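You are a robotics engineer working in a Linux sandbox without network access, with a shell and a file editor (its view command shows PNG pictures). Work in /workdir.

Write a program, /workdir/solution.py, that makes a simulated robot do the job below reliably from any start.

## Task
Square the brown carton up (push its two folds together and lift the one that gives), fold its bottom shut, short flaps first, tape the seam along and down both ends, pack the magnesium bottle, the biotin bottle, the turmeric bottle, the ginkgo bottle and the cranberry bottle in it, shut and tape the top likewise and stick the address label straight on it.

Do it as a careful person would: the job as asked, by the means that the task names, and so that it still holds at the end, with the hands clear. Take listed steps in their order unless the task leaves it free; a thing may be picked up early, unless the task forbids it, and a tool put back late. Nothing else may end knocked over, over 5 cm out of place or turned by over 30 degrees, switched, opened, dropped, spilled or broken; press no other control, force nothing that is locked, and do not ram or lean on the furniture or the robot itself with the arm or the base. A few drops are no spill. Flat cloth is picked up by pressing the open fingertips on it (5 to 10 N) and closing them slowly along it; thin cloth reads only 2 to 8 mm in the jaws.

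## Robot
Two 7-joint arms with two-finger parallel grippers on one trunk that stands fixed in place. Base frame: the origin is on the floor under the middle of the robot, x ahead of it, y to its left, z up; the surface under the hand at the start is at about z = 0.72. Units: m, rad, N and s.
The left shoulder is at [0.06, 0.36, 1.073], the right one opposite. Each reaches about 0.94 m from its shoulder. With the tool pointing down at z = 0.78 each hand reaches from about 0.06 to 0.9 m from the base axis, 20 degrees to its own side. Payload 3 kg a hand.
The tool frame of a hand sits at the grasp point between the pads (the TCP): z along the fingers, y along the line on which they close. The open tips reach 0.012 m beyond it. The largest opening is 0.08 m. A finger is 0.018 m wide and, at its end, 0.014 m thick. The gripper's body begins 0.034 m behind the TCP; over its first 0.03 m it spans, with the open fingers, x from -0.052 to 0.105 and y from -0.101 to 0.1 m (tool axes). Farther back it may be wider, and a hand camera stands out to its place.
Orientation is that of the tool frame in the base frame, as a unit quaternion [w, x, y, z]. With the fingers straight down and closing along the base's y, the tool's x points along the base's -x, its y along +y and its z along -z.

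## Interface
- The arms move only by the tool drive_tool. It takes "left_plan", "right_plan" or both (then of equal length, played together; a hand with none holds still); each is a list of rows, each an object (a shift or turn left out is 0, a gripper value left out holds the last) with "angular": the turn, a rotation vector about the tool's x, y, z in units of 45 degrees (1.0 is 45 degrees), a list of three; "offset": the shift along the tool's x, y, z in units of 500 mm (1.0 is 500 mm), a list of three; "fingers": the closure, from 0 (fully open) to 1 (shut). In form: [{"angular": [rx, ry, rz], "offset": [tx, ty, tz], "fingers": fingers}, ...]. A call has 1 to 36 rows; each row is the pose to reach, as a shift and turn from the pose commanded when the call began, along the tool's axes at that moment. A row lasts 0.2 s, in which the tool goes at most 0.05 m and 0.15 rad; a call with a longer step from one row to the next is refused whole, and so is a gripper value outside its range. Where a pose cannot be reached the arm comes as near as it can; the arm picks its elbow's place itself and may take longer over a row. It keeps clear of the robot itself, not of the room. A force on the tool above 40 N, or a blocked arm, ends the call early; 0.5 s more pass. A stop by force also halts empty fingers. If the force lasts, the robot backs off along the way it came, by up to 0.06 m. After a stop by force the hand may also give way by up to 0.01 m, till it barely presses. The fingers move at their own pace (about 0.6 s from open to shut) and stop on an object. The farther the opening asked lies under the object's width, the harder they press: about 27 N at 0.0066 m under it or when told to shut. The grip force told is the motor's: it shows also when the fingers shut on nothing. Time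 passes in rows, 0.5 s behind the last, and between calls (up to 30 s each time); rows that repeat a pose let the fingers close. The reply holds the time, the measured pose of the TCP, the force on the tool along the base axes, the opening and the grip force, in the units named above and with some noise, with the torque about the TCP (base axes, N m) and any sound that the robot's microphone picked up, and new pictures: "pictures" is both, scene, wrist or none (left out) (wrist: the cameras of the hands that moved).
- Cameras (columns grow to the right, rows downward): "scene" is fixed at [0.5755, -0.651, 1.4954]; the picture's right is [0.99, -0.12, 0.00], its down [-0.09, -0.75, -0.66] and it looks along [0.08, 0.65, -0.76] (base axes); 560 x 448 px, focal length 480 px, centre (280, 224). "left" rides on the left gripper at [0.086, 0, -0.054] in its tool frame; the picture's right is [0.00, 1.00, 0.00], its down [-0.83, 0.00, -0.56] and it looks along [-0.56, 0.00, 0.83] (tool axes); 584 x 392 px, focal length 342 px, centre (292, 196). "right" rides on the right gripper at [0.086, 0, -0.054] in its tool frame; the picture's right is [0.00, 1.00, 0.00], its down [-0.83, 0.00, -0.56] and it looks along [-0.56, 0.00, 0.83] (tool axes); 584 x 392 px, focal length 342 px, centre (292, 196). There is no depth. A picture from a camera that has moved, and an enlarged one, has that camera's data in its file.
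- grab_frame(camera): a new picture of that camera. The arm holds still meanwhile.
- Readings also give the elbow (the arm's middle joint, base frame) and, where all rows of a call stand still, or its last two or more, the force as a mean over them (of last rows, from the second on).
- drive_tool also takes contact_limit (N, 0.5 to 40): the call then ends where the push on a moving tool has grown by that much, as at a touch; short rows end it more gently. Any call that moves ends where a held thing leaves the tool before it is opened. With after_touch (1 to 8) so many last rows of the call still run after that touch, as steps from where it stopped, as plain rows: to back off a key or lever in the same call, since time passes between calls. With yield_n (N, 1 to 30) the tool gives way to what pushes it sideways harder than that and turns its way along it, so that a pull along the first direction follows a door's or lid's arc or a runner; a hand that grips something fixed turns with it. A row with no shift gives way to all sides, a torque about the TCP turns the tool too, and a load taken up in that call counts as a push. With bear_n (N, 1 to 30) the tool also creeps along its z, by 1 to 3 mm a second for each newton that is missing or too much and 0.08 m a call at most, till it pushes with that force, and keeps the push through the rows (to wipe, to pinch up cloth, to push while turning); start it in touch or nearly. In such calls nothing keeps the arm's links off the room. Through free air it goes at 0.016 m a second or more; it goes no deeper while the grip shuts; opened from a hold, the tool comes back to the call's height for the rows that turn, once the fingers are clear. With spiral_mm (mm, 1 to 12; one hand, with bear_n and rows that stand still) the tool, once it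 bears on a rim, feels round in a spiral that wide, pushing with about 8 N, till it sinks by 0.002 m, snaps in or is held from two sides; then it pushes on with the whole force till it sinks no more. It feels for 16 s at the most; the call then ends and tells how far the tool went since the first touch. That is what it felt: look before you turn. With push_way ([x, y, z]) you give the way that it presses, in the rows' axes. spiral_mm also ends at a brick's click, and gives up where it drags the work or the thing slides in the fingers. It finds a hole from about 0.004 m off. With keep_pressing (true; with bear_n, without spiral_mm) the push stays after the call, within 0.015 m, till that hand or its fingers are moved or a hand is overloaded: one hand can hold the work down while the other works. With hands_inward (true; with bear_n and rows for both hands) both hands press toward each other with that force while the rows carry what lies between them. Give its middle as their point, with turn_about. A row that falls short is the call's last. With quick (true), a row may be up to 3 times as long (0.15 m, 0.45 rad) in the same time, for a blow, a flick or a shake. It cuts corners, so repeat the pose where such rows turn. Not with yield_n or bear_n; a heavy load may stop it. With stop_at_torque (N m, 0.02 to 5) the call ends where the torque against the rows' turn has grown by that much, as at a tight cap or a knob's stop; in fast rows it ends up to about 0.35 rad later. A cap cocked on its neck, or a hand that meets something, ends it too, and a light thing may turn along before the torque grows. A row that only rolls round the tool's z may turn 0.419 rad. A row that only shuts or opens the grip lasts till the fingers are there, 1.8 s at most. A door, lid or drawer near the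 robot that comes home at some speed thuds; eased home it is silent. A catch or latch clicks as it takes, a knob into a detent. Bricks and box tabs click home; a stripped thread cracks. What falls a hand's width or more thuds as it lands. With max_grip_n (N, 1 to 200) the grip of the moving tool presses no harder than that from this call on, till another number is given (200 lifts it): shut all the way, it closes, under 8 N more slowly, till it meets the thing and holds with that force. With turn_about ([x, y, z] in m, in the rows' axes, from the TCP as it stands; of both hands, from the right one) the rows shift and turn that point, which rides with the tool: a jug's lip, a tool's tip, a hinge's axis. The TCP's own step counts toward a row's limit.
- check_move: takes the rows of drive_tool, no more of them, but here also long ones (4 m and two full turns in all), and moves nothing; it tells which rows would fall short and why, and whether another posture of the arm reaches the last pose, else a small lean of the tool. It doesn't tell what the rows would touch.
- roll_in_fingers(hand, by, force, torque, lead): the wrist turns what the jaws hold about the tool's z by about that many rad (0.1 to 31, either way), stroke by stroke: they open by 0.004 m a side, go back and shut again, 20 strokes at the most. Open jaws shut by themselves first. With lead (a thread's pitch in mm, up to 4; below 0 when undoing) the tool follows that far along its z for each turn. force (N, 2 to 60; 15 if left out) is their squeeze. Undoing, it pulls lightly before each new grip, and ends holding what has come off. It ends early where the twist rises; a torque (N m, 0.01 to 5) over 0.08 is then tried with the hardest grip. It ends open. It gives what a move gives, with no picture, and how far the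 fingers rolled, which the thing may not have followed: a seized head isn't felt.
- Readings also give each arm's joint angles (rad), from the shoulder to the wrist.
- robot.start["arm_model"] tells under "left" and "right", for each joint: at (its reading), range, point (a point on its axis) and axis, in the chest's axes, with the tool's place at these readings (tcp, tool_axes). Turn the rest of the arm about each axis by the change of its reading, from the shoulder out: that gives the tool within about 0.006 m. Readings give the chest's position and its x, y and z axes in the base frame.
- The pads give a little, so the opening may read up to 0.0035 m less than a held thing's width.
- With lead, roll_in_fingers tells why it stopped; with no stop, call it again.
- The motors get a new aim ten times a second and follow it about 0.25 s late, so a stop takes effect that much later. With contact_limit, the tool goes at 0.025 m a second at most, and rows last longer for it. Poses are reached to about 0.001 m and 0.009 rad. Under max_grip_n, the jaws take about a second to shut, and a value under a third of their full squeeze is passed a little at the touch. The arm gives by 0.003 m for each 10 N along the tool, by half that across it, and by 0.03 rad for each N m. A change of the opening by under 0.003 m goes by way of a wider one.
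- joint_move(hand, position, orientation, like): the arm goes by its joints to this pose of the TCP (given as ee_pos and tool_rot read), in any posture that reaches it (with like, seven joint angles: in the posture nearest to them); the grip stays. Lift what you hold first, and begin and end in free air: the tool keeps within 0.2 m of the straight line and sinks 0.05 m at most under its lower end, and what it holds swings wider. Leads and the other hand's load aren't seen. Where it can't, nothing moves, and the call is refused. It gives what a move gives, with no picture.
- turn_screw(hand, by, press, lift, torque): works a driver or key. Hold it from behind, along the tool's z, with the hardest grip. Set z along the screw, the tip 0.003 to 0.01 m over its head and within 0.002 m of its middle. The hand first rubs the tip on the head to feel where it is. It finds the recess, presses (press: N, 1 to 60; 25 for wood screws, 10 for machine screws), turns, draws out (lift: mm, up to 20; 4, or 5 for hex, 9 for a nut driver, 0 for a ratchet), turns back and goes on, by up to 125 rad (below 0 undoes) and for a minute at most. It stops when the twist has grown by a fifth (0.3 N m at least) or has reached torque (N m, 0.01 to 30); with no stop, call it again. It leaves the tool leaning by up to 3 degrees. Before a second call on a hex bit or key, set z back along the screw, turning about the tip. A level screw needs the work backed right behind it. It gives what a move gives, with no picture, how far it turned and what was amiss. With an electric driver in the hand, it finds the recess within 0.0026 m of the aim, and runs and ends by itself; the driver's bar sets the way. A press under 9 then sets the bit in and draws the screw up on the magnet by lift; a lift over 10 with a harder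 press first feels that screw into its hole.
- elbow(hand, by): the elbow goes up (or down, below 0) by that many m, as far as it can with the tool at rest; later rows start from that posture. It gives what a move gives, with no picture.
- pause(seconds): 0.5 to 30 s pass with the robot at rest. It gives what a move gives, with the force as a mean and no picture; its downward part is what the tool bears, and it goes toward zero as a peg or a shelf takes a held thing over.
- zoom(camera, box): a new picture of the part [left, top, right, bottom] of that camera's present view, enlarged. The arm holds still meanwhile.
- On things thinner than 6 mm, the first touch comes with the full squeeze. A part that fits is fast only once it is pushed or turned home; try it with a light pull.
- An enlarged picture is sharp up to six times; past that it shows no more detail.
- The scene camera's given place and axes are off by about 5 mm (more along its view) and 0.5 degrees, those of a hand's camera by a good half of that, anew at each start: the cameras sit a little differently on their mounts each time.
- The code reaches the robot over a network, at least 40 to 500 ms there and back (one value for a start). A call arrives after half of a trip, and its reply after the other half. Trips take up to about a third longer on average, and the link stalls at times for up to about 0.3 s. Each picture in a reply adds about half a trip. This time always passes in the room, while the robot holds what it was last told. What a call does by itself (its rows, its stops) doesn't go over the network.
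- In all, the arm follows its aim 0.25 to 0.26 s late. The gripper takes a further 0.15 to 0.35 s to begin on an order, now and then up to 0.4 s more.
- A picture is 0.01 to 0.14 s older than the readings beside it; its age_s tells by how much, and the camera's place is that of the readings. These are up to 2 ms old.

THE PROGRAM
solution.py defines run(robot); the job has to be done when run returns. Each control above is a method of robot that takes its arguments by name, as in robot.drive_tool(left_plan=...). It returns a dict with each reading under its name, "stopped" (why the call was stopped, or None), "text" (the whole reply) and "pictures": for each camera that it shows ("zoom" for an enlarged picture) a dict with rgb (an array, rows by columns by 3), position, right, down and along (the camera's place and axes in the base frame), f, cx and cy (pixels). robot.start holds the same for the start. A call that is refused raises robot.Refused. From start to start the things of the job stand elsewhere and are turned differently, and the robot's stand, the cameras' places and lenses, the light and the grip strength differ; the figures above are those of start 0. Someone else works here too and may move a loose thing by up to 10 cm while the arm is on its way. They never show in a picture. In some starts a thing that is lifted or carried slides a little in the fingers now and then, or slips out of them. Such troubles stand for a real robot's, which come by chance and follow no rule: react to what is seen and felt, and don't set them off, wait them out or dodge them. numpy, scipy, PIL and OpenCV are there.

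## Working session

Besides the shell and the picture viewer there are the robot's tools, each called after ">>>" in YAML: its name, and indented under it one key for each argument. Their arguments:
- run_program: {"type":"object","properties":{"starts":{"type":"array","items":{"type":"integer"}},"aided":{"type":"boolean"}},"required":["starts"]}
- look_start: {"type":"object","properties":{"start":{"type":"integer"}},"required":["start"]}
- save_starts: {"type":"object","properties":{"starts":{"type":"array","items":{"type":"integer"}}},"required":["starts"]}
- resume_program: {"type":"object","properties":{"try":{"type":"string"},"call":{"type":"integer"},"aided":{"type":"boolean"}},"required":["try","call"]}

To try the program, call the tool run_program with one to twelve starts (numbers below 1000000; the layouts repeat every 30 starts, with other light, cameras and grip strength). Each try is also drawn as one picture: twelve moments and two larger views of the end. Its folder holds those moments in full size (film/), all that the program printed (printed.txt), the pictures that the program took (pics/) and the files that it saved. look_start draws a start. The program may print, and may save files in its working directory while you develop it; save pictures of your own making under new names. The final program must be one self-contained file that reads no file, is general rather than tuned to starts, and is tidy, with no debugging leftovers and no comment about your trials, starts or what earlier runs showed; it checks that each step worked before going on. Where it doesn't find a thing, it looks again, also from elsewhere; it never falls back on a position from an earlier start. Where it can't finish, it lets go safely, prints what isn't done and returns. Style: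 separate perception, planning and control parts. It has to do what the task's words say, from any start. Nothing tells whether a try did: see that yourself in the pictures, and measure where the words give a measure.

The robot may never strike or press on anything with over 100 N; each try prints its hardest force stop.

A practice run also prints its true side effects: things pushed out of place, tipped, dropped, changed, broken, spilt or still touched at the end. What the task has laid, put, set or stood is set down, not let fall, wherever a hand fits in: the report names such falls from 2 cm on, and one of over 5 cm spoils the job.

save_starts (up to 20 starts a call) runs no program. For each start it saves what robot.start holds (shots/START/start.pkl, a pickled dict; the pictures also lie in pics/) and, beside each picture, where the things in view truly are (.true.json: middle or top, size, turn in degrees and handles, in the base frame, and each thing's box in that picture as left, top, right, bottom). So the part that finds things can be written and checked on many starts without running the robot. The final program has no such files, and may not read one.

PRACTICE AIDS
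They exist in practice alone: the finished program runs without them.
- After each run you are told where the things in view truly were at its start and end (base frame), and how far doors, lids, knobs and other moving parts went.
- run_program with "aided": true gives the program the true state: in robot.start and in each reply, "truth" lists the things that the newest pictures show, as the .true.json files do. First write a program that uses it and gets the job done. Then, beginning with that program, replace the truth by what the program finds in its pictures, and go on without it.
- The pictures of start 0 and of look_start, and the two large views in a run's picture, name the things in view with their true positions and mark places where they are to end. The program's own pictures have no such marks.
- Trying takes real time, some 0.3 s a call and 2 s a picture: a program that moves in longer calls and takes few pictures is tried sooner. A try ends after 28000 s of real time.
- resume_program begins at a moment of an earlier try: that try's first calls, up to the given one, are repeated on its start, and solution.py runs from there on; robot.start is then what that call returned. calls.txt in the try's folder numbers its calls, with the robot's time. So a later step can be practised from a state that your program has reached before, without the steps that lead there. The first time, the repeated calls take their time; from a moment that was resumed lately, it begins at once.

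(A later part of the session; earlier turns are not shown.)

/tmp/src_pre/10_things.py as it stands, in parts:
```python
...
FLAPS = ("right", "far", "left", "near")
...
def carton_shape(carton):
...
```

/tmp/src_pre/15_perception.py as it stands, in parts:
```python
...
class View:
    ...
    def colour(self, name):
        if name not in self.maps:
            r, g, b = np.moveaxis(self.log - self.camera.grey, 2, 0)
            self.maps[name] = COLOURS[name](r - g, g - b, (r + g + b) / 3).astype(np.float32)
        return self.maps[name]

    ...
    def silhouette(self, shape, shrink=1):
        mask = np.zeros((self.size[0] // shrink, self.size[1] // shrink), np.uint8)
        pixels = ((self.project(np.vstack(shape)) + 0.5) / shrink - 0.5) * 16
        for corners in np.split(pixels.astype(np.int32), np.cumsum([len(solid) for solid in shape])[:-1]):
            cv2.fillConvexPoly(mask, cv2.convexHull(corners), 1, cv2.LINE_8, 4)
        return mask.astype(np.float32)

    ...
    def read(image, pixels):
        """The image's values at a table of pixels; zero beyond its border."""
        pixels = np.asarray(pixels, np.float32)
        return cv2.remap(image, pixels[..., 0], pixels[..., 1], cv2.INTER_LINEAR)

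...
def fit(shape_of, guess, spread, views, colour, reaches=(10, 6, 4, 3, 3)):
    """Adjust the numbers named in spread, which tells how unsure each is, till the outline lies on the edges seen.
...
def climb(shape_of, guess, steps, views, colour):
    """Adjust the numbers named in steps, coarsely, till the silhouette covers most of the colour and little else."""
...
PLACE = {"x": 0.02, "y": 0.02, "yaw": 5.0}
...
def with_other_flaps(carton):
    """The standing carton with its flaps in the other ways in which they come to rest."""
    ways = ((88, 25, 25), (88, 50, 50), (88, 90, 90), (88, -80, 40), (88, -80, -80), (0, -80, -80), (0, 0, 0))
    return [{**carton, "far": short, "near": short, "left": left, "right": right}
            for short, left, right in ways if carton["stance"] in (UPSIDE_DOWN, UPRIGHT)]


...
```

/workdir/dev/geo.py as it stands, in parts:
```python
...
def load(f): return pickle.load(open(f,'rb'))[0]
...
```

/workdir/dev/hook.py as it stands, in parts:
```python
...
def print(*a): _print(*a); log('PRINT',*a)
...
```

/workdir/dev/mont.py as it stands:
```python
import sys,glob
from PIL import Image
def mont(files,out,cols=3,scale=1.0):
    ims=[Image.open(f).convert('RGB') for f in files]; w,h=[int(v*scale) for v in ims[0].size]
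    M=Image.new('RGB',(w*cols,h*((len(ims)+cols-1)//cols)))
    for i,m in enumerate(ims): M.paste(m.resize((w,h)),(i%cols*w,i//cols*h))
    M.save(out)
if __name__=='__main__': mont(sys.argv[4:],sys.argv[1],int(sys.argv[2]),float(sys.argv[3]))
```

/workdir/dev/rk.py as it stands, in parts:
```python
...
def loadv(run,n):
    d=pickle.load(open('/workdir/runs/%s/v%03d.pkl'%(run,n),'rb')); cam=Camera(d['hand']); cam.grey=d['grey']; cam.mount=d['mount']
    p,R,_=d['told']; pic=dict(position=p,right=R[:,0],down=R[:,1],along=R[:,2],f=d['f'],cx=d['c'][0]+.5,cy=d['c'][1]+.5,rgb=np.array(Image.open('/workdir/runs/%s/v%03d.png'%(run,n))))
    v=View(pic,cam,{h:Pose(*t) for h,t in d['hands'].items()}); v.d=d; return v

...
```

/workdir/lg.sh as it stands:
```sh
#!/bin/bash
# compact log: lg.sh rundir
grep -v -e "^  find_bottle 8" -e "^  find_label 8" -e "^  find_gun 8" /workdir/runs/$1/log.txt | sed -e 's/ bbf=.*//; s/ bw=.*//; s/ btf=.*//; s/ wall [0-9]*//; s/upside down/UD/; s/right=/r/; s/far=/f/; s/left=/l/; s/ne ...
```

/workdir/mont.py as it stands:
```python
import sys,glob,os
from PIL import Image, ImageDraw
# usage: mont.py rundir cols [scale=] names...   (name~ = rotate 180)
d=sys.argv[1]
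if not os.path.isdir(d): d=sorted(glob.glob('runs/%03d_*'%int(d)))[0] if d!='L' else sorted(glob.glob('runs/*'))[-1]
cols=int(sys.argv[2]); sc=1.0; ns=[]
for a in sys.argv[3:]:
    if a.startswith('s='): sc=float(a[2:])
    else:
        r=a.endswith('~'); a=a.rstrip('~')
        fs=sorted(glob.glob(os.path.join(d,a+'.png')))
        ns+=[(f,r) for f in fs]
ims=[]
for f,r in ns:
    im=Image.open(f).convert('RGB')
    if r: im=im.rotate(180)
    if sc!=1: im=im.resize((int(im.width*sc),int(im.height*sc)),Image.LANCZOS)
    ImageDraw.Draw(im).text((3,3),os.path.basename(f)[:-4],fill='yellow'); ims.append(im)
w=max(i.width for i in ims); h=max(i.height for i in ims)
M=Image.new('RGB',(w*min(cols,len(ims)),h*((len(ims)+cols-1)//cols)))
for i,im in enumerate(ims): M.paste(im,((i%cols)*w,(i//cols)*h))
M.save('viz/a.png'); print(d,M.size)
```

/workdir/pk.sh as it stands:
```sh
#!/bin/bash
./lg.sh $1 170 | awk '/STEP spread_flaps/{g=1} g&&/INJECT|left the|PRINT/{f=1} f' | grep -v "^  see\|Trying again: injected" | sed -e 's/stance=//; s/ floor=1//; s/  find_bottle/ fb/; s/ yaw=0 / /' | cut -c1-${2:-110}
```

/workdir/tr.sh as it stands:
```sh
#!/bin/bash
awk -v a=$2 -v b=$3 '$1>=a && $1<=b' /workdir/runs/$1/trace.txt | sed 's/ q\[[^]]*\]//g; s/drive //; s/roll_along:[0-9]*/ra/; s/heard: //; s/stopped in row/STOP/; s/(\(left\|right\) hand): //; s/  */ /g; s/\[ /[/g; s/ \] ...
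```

```bash
cd /workdir; ./lg.sh 087_start9 150 | tail -22 | head -8; echo; ./lg.sh 087_start7 150 | grep -B4 -A4 "passed its limit" | head -12 | cut -c1-150; grep -B3 "passed its limit" runs/087_start7/trace.txt | cut -c1-150; echo; ./pk.sh 087_start1 | grep -B7 -A3 PRINT; grep -n "def find_bottle" -B3 -A52 dev/src/15_perception.py; python3 - <<'E'
import sys
sys.path.insert(0,'/workdir/dev')
from mont import mont
mont(['/workdir/runs/087_start3/v383.png','/workdir/runs/087_start9/v426.png'],'/tmp/a.png',2,1.0)
E
```

```text
  see 394 upright x=0.625 y=-0.126 yaw=-0 c92 r-85 f-0 l-84 n-1 sup 0.95 err [ 0. -0.  0.] -0
STEP pack call 394 t=644
  find_bottle 398 turmeric stance=upright x=0.715 y=0.121 yaw=0 floor=1 err [ 0. -1.]
  see 403 upright x=0.626 y=-0.120 yaw=-0 c93 r-91 f88 l-87 n88 sup 0.84 err [1. 5. 0.] -0 fbf=90 ftf=-86 rbf=90 rw=88
  find_bottle 411 ginkgo stance=upright x=0.792 y=0.197 yaw=0 floor=1 err [ 1. -1.]
  see 416 upright x=0.626 y=-0.120 yaw=-0 c93 r-92 f88 l-87 n88 sup 0.85 err [1. 6. 0.] -0 ftf=-86
  see 427 upright x=0.624 y=-0.123 yaw=-1 c93 r-85 f88 l-84 n88 sup 0.82 err [ 0. -1.  0.] -0
STEP pack call 427 t=707

  see 25 lying x=0.634 y=-0.097 yaw=-1 c2 r0 f0 l0 n0 sup 0.98 err [ 1.  1. -0.] -1
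STEP draw_near call 25 t=44
  see 37 lying x=0.628 y=-0.099 yaw=-0 c2 r0 f0 l0 n0 sup 0.97 err [ 1.  1. -0.] -0
STEP push_folds call 37 t=66
  TEXT 57 push_folds:1717 stopped in row 14 (left hand): the force on the tool passed its limit at 40 N (the readings are from after the stop); the co
PRINT Trying again: stopped in row 14 (left hand): the force on the tool passed its limit at 40 N (the readings are from after the stop); the commande
  see 67 lying x=0.623 y=-0.113 yaw=1 c6 r0 f0 l0 n0 sup 0.98 err [-0.  1. -0.] -0
STEP draw_near call 67 t=118
  see 79 lying x=0.625 y=-0.099 yaw=0 c4 r0 f0 l0 n0 sup 0.97 err [ 0.  1. -0.] 0
STEP push_folds call 79 t=139
54 94 drive push_folds:1709 L [0.631 0.014 0.734] F[ 0.3 15.9 -0.8] g0.0000 q[ 1.2  1.1 -0.7  1.6  1.1  0.8  1.5] R [ 0.627 -0.364  0.76 ] F[ -0.6 -16
55 95 drive push_folds:1709 L [0.631 0.014 0.735] F[ 0.  19.8 -0.4] g0.0000 q[ 1.2  1.1 -0.7  1.6  1.1  0.8  1.5] R [ 0.627 -0.364  0.761] F[ -1.1 -19
56 96 drive push_folds:1709 L [0.631 0.014 0.735] F[ 0.6 21.9 -0.7] g0.0000 q[ 1.2  1.1 -0.7  1.6  1.1  0.8  1.5] R [ 0.627 -0.363  0.764] F[ -1.4 -23
57 100 drive push_folds:1717 L [0.628 0.007 0.734] F[ 0.5  4.5 -1.4] g0.0014 q[ 1.1  1.  -0.7  1.7  1.2  0.8  1.3] R [ 0.627 -0.354  0.814] F[-0.1 -3.

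 fb 417 biotin x=0.648 y=0.172 yaw=-97 lying err [ 1. -0.] tilt 90
 fb 421 turmeric upright x=0.704 y=0.132 err [ 1. -0.]
 fb 421 ginkgo upright x=0.758 y=0.240 err [-1. -0.]
 fb 421 cranberry upright x=0.822 y=0.166 err [ 1. -0.]
STEP drag call 427 t=677
STEP pack call 445 t=710
 fb 450 biotin x=0.649 y=0.172 yaw=-95 lying err [ 2. -0.] tilt 90
PRINT Trying again: the fingers did not catch the biotin
STEP pack call 464 t=741
 fb 469 biotin x=0.649 y=0.172 yaw=-94 lying err [ 2. -0.] tilt 90
 fb 486 biotin x=0.670 y=0.160 yaw=-135 lying err [2. 0.] tilt 90
PRINT Trying again: there is no room to take the biotin
STEP drag call 492 t=784
STEP pack call 510 t=816
 fb 514 turmeric upright x=0.702 y=0.132 err [-1.  0.]
344-    return np.maximum(band - (foot + shoulder) / 2, 0) * part(bottle.cap_colour, bottle.cap_width, 0.85, 0.96)
345-
346-
347:def find_bottle(views, bottle, floors, near=None):
348-    """Colours tell where the bottle may stand or lie; a closer comparison tells at which of these places it does.
349-
350-    For each height on which it may rest, floors gives that part of the map. Places close to near count for more.
351-    """
352-    yaws, shifts = np.arange(-180, 180, 10), patch((-0.014, 0.014), (-0.014, 0.014), 0.002) @ np.eye(2, 3)
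353-    trials, found = [near] * bool(near and "stance" in near), []
354-    for floor, part in floors.items():
355-        trials += [standing_at(place["x"], place["y"], floor) for place in peaks(part * standing_hopes(views, bottle, floor), (0,), 5)]
356-        trials += [{**place, "yaw": wrap(place["yaw"] + turned), "stance": LYING, "floor": floor}
357-                   for place in peaks(part * lying_hopes(views, bottle, floor, yaws), yaws, 3) for turned in (-15, 0, 15, 165, 180, 195)]
358-    for trial in trials:
359-        scores = likeness(bottle, trial, views, shifts)
360-        dx, dy, _ = shifts[np.argmax(scores)]
361-        weight = 1.4 if trial is near else ramp(distance(trial, near), 0.9, 0.12) if near else 1.0
362-        found.append((weight * scores.max(), scores.max(), {**trial, "x": trial["x"] + dx, "y": trial["y"] + dy}))
363-    _, score, place = max(found, key=lambda entry: entry[0])
364-    spread = {"x": 0.005, "y": 0.005, **({"yaw": 8.0} if place["stance"] == LYING else {})}
365-    place, support = fit(bottle.shape, place, spread, views, None, (4, 3))
366-    return place if score > 0.3 and support > 0.4 else None
367-
368-
369-def area_inside(views, carton, known):
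370-    """The most that a view shows of bottles' colours through the carton's opening, leaving out the known shapes in it."""
371-    step, areas = 0.002, []
372-    xs, ys = np.meshgrid(np.arange(-0.1, 0.1, step), np.arange(-0.07, 0.07, step))
373-    opening = rim_frame(carton).point(np.dstack([xs, ys, 0 * xs]))
374-    for view in views:
375-        unknown = view.clear * (1 - cv2.dilate(view.silhouette(known), np.ones((13, 13))) if known else 1)
376-        foreign = np.max([view.colour(name) for name in ("grey", "blue", "pink", "green", "red")], axis=0) - view.colour("card")
377-        shown = view.read(foreign * unknown, view.project(opening)) > 0.5
378-        areas.append(cv2.morphologyEx(shown.astype(np.uint8), cv2.MORPH_OPEN, np.ones((5, 5))).sum() * step ** 2)
379-    return max(areas)
380-
381-
382-def find_table_edge(views):
383-    """The x of the table's front edge, from pictures taken above the table."""
384-    pale = ground_map(views, "pale", TABLE)[:, np.abs(MAP_Y) < 0.4]
385-    rise = pale[3:] + pale[2:-1] - pale[1:-2] - pale[:-3]
386-    return MAP_X[1 + np.argmax(np.clip(rise, -0.3, 0.3).mean(1))] + CELL / 2
387-
388-
389-def bare_table(views):
390-    """For each place of the map, how much of the table around it is seen to be bare."""
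391-    return scan([(ground_map(views, "grey", TABLE), np.vstack([ring(0.02), ring(0.05)]), 1)])[0]
392-
393-
394-def with_other_flaps(carton):
395-    """The standing carton with its flaps in the other ways in which they come to rest."""
396-    ways = ((88, 25, 25), (88, 50, 50), (88, 90, 90), (88, -80, 40), (88, -80, -80), (0, -80, -80), (0, 0, 0))
397-    return [{**carton, "far": short, "near": short, "left": left, "right": right}
398-            for short, left, right in ways if carton["stance"] in (UPSIDE_DOWN, UPRIGHT)]
399-
```

View /tmp/a.png

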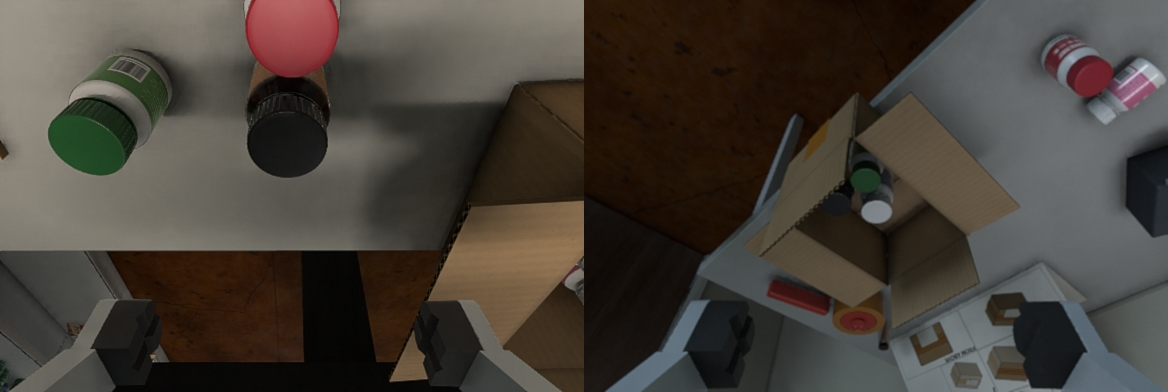

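```bash
cd /workdir; sed -n 394,444p dev/src/15_perception.py; grep -n "^def fit" -B22 -A42 dev/src/15_perception.py; cat dev/rk.py | head -30
```

```text
def with_other_flaps(carton):
    """The standing carton with its flaps in the other ways in which they come to rest."""
    ways = ((88, 25, 25), (88, 50, 50), (88, 90, 90), (88, -80, 40), (88, -80, -80), (0, -80, -80), (0, 0, 0))
    return [{**carton, "far": short, "near": short, "left": left, "right": right}
            for short, left, right in ways if carton["stance"] in (UPSIDE_DOWN, UPRIGHT)]


def track_carton(views, guesses):
    """The carton's state, sought from each of the guesses in turn, and how well the pictures bear it out."""
    best, best_support = None, 0.0
    for guess in guesses + with_other_flaps(guesses[-1]):
        steps, spread = {"x": 0.016, "y": 0.016, "yaw": 6.0}, {**PLACE, "corner": 4.0}
        if guess["stance"] == LYING:
            steps["corner"] = 8.0
        elif guess["stance"] != ON_END:
            steps.update(dict.fromkeys(FLAPS, 16.0))
            spread.update(dict.fromkeys(FLAPS, 6.0))
        state, support = fit(carton_shape, climb(carton_shape, guess, steps, views, "card"), spread, views, "card")
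        if support > best_support + 0.03:
            best, best_support = state, support
        if best_support > 0.74:
            break
    if best and max(best["left"], best["right"]) > 35:
        best.update({name: 88.0 for name in ("far", "near") if best[name] > 45})
    return best, best_support


def taped_share(views, points, facing, aside):
    """The share of these points of a face that look unlike the card to both sides, in the best view."""
    shares = [0.0]
    for view in views:
        pixels = view.project(np.array([points, points + aside, points - aside]))
        seen = view.read(view.clear, pixels).min(0) > 0.99
        if unit(view.told.p - points.mean(0)) @ facing > 0.2 and seen.mean() > 0.2:
            colours = view.read(view.log, pixels)[:, seen]
            change = colours[0] - colours[1:]
            unlike, redder = np.linalg.norm(change, axis=2).min(0) > 0.15, (change[..., 0] - change[..., 1]).min(0) > 0.05
            shares.append(np.mean(unlike | redder))
    return max(shares)


def bare_parts_of_seam(views, carton):
    """Which of the seam and its two ends show no tape."""
    rim = rim_frame(carton)
    parts = {"along the seam": (np.insert(patch((-0.1, 0.1), (-0.01, 0.01), 0.01), 2, CARD / 2, axis=1), Z)}
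    for name, end in (("down the far end", 1), ("down the near end", -1)):
        wall = np.insert(patch((-0.01, 0.01), (-0.034, -0.01), 0.005), 0, end * (END_WALL + CARD / 2), axis=1)
        parts[name] = (wall, end * X)
    return [name for name, (points, facing) in parts.items()
            if taped_share(views, rim.point(points), rim.R @ facing, 0.05 * rim.R[:, 1]) < 0.8]

107-        probes = (weights @ corners)[:, None] + normals[:, None] * vec(-5, 1.5, 5)[:, None]
108-        keep = (self.read(self.clear, probes).min(1) > 0.99) & (self.read(self.silhouette(shape), probes)[:, 1:].max(1) < 0.6)
109-        return weights[keep], normals[keep]
110-
111-    def edges(self, pixels, normals, colour, reach):
112-        """How far along each normal the thing's edge lies, and whether one was found."""
113-        def profile(image, offsets):
114-            return self.read(image, pixels[:, None] + normals[:, None] * offsets[..., None])
115-
116-        offsets = np.arange(-reach - 3, reach + 4.0)
117-        values = profile(self.colour(colour), offsets)[..., None] if colour else 2.5 * profile(self.log, offsets)
118-        inside = (values[:, :-6] + values[:, 1:-5] + values[:, 2:-4]) / 3
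119-        outside = (values[:, 4:-2] + values[:, 5:-1] + values[:, 6:]) / 3
120-        contrast = (inside - outside)[..., 0] if colour else np.linalg.norm(inside - outside, axis=2)
121-        best = np.argmax(contrast * (1 - 0.5 * (offsets[3:-3] / reach) ** 2), axis=1)
122-        rough = offsets[3:-3][best]
123-        rgb = profile(self.rgb, rough[:, None] + np.arange(-2.75, 3, 0.5))
124-        inner, outer = rgb[:, :2].mean(1, keepdims=True), rgb[:, -2:].mean(1, keepdims=True)
125-        share = ((rgb - outer) * (inner - outer)).sum(2) / (((inner - outer) ** 2).sum(2) + 1e-6)
126-        return rough - 3 + 0.5 * np.clip(share, 0, 1).sum(1), contrast[np.arange(len(best)), best] > 0.35
127-
128-
129:def fit(shape_of, guess, spread, views, colour, reaches=(10, 6, 4, 3, 3)):
130-    """Adjust the numbers named in spread, which tells how unsure each is, till the outline lies on the edges seen.
131-
132-    Gives the state and the share of its outline that the pictures bear out.
133-    """
134-    names, sigma = list(spread), vec(*spread.values())
135-    state, support = dict(guess), 0.0
136-    for reach in reaches:
137-        shape = shape_of(state)
138-        trials = [state] + [{**state, name: state[name] + 0.01 * spread[name]} for name in names]
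139-        corners = [np.vstack(shape_of(trial)) for trial in trials]
140-        normal, pull = np.eye(len(names)), vec(*(guess[name] - state[name] for name in names)) / sigma
141-        seen = agreed = 0
142-        for view in views:
143-            weights, normals = view.outline(shape)
144-            if not len(weights):
145-                continue
146-            pixels = np.array([view.project(weights @ points, trial) for points, trial in zip(corners, trials)])
147-            misfit, found = view.edges(pixels[0], normals, colour, reach)
148-            slope = ((pixels[1:] - pixels[0]) * normals).sum(2) / 0.01
149-            trust = 0.25 * found / (1 + (misfit / (0.35 * reach)) ** 2) ** 2
150-            normal += (slope * trust) @ slope.T
151-            pull += (slope * trust) @ misfit
152-            seen += len(weights)
153-            agreed += np.sum(found & (np.abs(misfit) < 2))
154-        for name, change in zip(names, np.linalg.solve(normal, pull) * sigma):
155-            state[name] += change
156-        support = agreed / max(seen, 20)
157-    return state, support
158-
159-
160-def climb(shape_of, guess, steps, views, colour):
161-    """Adjust the numbers named in steps, coarsely, till the silhouette covers most of the colour and little else."""
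162-    gains = [cv2.resize((view.colour(colour) - 0.5) * view.clear, None, fx=0.25, fy=0.25, interpolation=cv2.INTER_AREA)
163-             for view in views]
164-
165-    def score(state):
166-        shape = shape_of(state)
167-        return (sum(np.sum(view.silhouette(shape, 4) * gain) for view, gain in zip(views, gains))
168-                - 3 * sum(abs(state[name] - guess[name]) / step for name, step in steps.items()))
169-
170-    state, best = guess, score(guess)
171-    for scale in (1, 0.5, 0.25):
# offline reach with the new sources
import pickle,glob
_g={}
exec(open('/workdir/dev/off.py').read(),_g)
exec(open('/workdir/dev/pt.py').read())
_st,ARM=_g['arms'](18)
def opts(hand,poses,n=12):
    if isinstance(poses,Pose): poses=[poses]
    _g['options'](ARM[hand],[(p.p,p.R) for p in poses],n)
def follow(hand,poses,posture):
    q=np.array(POSTURES[posture][hand] if isinstance(posture,str) else posture,float); a=ARM[hand]; out=[]
    for p in poses:
        q,e=a.ik(p.p,p.R,q,n=60,centre=0.02); m=np.minimum(q-a.lim[:,0],a.lim[:,1]-q); out.append((round(e,3),round(m.min(),2),int(m.argmin())+1))
    return out,q.round(2)
def loadv(run,n):
    d=pickle.load(open('/workdir/runs/%s/v%03d.pkl'%(run,n),'rb')); cam=Camera(d['hand']); cam.grey=d['grey']; cam.mount=d['mount']
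    p,R,_=d['told']; pic=dict(position=p,right=R[:,0],down=R[:,1],along=R[:,2],f=d['f'],cx=d['c'][0]+.5,cy=d['c'][1]+.5,rgb=np.array(Image.open('/workdir/runs/%s/v%03d.png'%(run,n))))
    v=View(pic,cam,{h:Pose(*t) for h,t in d['hands'].items()}); v.d=d; return v

import json
_cams={}
def loadp(run,name):
    f='/workdir/runs/%s/pics/%s'%(run,name); j=json.load(open(f+'.json')); j['rgb']=np.array(Image.open(f+'.png').convert('RGB')); hand=name.split('_')[1]
    cam=_cams.setdefault((run,hand),Camera(hand)); Rc=np.column_stack([j[k] for k in ('right','down','along')])
    Rl=np.column_stack([(0,1,0),unit((-.83,0,-.56)),unit((-.56,0,.83))]); R=Rc@Rl.T
    return View(j,cam,{hand:Pose(np.array(j['position'])-R@vec(.086,0,-.054),R,.08)})
def pics(run,lo=0,hi=9999): return sorted((n for n in (f.split('/')[-1][:-4] for f in glob.glob('/workdir/runs/%s/pics/*.png'%run)) if 'scene' not in n and lo<=int(n.split('_')[0])<=hi),key=lambda n:int(n.split('_')[0]))
```

```bash
cd /workdir; sed -n 171,185p dev/src/15_perception.py; cat > /tmp/t1.py <<'E'
exec(open('/workdir/dev/rk.py').read())
def cover(state,views): return sum(np.sum(v.silhouette(carton_shape(state))*(v.colour('card')-.5)*v.clear) for v in views)
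def tr(views,guess):
    for g in [guess]+with_other_flaps(guess)[4:6]+[{**guess,'far':0.,'near':0.}]:
        steps, spread = {"x": 0.016, "y": 0.016, "yaw": 6.0}, {**PLACE, "corner": 4.0}
        steps.update(dict.fromkeys(FLAPS, 16.0)); spread.update(dict.fromkeys(FLAPS, 6.0))
        c=climb(carton_shape,g,steps,views,'card')
        s,sup=fit(carton_shape,c,spread,views,'card'); s2,sup2=fit(carton_shape,g,spread,views,'card')
        print({k:round(float(v),3 if k in 'xy' else 0) for k,v in s.items() if k!='stance'},'%.2f'%sup,int(cover(s,views)),'| noclimb %.2f'%sup2,int(cover(s2,views)))
v=loadv('087_start9',403); tr([v],v.d['carton']); print()
vs=[loadv('087_start9',n) for n in (426,427)]; tr(vs,vs[0].d['carton'])
E
python3 /tmp/t1.py; cp runs/087_start9/v403.png /tmp/a.png
```

```text
    for scale in (1, 0.5, 0.25):
        for _ in range(12):
            trials = [{**state, name: state[name] + k * scale * step} for name, step in steps.items() for k in (-2, -1, 1, 2)]
            scores = [score(trial) for trial in trials]
            if max(scores) <= best:
                break
            state, best = trials[int(np.argmax(scores))], max(scores)
    return state


def ground_map(views, colour, z, nearer=0.0):
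    """How well the pictures show this colour at each place of the level plane at height z; 0.25 where unseen.

    With nearer, each place is looked at so much closer to the camera, on the face of what may stand there.
    """
{'x': 0.625, 'y': -0.125, 'yaw': -0.0, 'corner': 93.0, 'right': -89.0, 'far': -1.0, 'left': -85.0, 'near': 0.0} 0.71 9853 | noclimb 0.75 9832
{'x': 0.626, 'y': -0.12, 'yaw': -0.0, 'corner': 93.0, 'right': -91.0, 'far': 88.0, 'left': -87.0, 'near': 88.0} 0.84 8849 | noclimb 0.73 8897
{'x': 0.626, 'y': -0.12, 'yaw': -1.0, 'corner': 94.0, 'right': -89.0, 'far': -0.0, 'left': -87.0, 'near': -0.0} 0.91 9776 | noclimb 0.79 9841
{'x': 0.625, 'y': -0.125, 'yaw': -0.0, 'corner': 93.0, 'right': -89.0, 'far': -1.0, 'left': -85.0, 'near': 1.0} 0.71 9845 | noclimb 0.76 9836

{'x': 0.624, 'y': -0.123, 'yaw': -1.0, 'corner': 93.0, 'right': -85.0, 'far': 88.0, 'left': -84.0, 'near': 88.0} 0.82 26935 | noclimb 0.82 26931
{'x': 0.624, 'y': -0.124, 'yaw': -1.0, 'corner': 93.0, 'right': -85.0, 'far': 88.0, 'left': -84.0, 'near': 88.0} 0.83 26933 | noclimb 0.83 26918
{'x': 0.624, 'y': -0.123, 'yaw': -1.0, 'corner': 92.0, 'right': -85.0, 'far': -1.0, 'left': -84.0, 'near': -0.0} 0.94 30364 | noclimb 0.95 30344
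{'x': 0.624, 'y': -0.123, 'yaw': -1.0, 'corner': 92.0, 'right': -85.0, 'far': -1.0, 'left': -84.0, 'near': -0.0} 0.94 30375 | noclimb 0.93 30360
```

View /tmp/a.png

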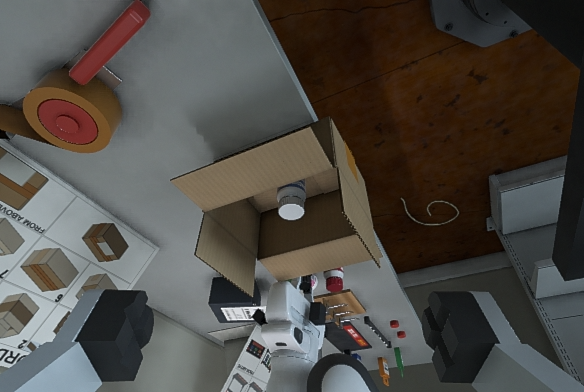

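```bash
cd /workdir; ./tr.sh 087_start1 451 456 | cut -c1-150; ./tr.sh 087_start1 470 488 | cut -c1-120;  ./pk.sh 087_start1 | tail -22; python3 - <<'E'
import sys,pickle
sys.path.insert(0,'/workdir/dev')
from mont import mont
mont(['/workdir/runs/087_start1/v%d.png'%n for n in (450,486)],'/tmp/a.png',2,1.0)
for n in (450,486): print(pickle.load(open('/workdir/runs/087_start1/v%d.pkl'%n,'rb'))['truth']['biotin bottle'])
E
```

```text
451 720 come:1589 L [0.51 0.146 1.081] F[-0.1 -0.4 -0.8] g0.0799 | 
452 724 joint come:1590 L [0.638 0.19 1.08] F[-0.5 0. 0.] g0.0799 | 
453 726 come:1591 L [0.64 0.188 0.907] F[0.5 -0.5 0.6] g0.0618 | 
454 727 close_on:1960 L [0.641 0.188 0.782] F[0. -0.4 0.] g0.0618 | 
455 729 close_on:1961 L [0.651 0.18 0.749] F[-0.6 0.1 -0.2] g0.0618 | STOP 7 the force on the tool changed by 
456 730 close_on:1963 L [0.652 0.179 0.75] F[0.6 -0.7 2.3] g0.0655 | 
470 750 come:1589 L [0.509 0.148 1.082] F[0.8 -0.7 0.6] g0.0798 | 
471 754 joint come:1590 L [0.638 0.19 1.08] F[-0.2 -0.4 -0.2] g0.0798 | 
472 756 come:1591 L [0.639 0.189 0.903] F[-0.7 0.7 0.4] g0.0615 | 
473 757 close_on:1960 L [0.639 0.189 0.78] F[0. -0.2 0.4] g0.0615 | 
474 759 close_on:1961 L [0.65 0.179 0.749] F[0. -0.4 0.4] g0.0621 | 
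475 760 close_on:1961 L [0.65 0.18 0.749] F[0.8 -0.4 -0.2] g0.0409 | 
476 762 shift_fallen_bottle:2047 L [0.636 0.205 0.836] F[0.5 0.5 -1.4] g0.0409 | 
477 765 put_bottle:1983 L [0.636 0.205 0.761] F[0.3 0.6 -0.4] g0.0409 | 
478 766 set_bottle_down:1974 L [0.636 0.204 0.749] F[-0.6 -2. -0.1] g0.0409 | STOP 5 the force on the tool cha
479 767 set_bottle_down:1977 L [0.636 0.204 0.749] F[0. -0.8 0.3] g0.0479 | 
480 769 put_bottle:1985 L [0.635 0.205 0.949] F[0.3 0.6 -0.8] g0.0479 | 
481 770 come:1589 L [0.635 0.205 1.079] F[0.3 -0.2 -0.6] g0.0479 | 
482 774 joint come:1590 L [0.483 0.293 1.08] F[-0.3 0.3 0.] g0.0479 | 
483 775 come:1591 L [0.483 0.294 1.046] F[0.4 -0.3 1.5] g0.0799 | 
485 777 come:1591 L [0.491 0.175 1.041] F[-0.9 -0.4 -0.2] g0.0799 | 
487 780 withdraw:1632 L [0.494 0.175 1.1] F[-0.3 -0.2 0.2] g0.0799 | 
488 781 joint come:1590 L [0.488 -0.076 1.105] F[-0.5 -0.1 -0.6] g0.0799 | 
STEP drag call 427 t=677
STEP pack call 445 t=710
 fb 450 biotin x=0.649 y=0.172 yaw=-95 lying err [ 2. -0.] tilt 90
PRINT Trying again: the fingers did not catch the biotin
STEP pack call 464 t=741
 fb 469 biotin x=0.649 y=0.172 yaw=-94 lying err [ 2. -0.] tilt 90
 fb 486 biotin x=0.670 y=0.160 yaw=-135 lying err [2. 0.] tilt 90
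PRINT Trying again: there is no room to take the biotin
STEP drag call 492 t=784
STEP pack call 510 t=816
 fb 514 turmeric upright x=0.702 y=0.132 err [-1.  0.]
STEP drag call 529 t=850
STEP pack call 547 t=883
 fb 552 biotin x=0.645 y=0.186 yaw=-137 lying err [2. 0.] tilt 90
STEP drag call 567 t=920
STEP pack call 585 t=953
 fb 589 biotin upright x=0.618 y=0.120 err [-1.  1.]
 fb 602 ginkgo upright x=0.760 y=0.240 err [1. 0.]
 fb 613 cranberry upright x=0.822 y=0.167 err [1. 1.]
STEP shut_top call 627 t=1028
STOPPED by dev
END t=1028 calls 627
{'name': 'biotin bottle', 'centre': [0.647, 0.172, 0.741], 'size': [0.042, 0.042, 0.076], 'yaw': -4.0, 'tilt': 90, 'foot_top_z': [0.714, 0.769]}
{'name': 'biotin bottle', 'centre': [0.668, 0.16, 0.741], 'size': [0.042, 0.042, 0.076], 'yaw': 135.0, 'tilt': 90, 'foot_top_z': [0.712, 0.77]}
```

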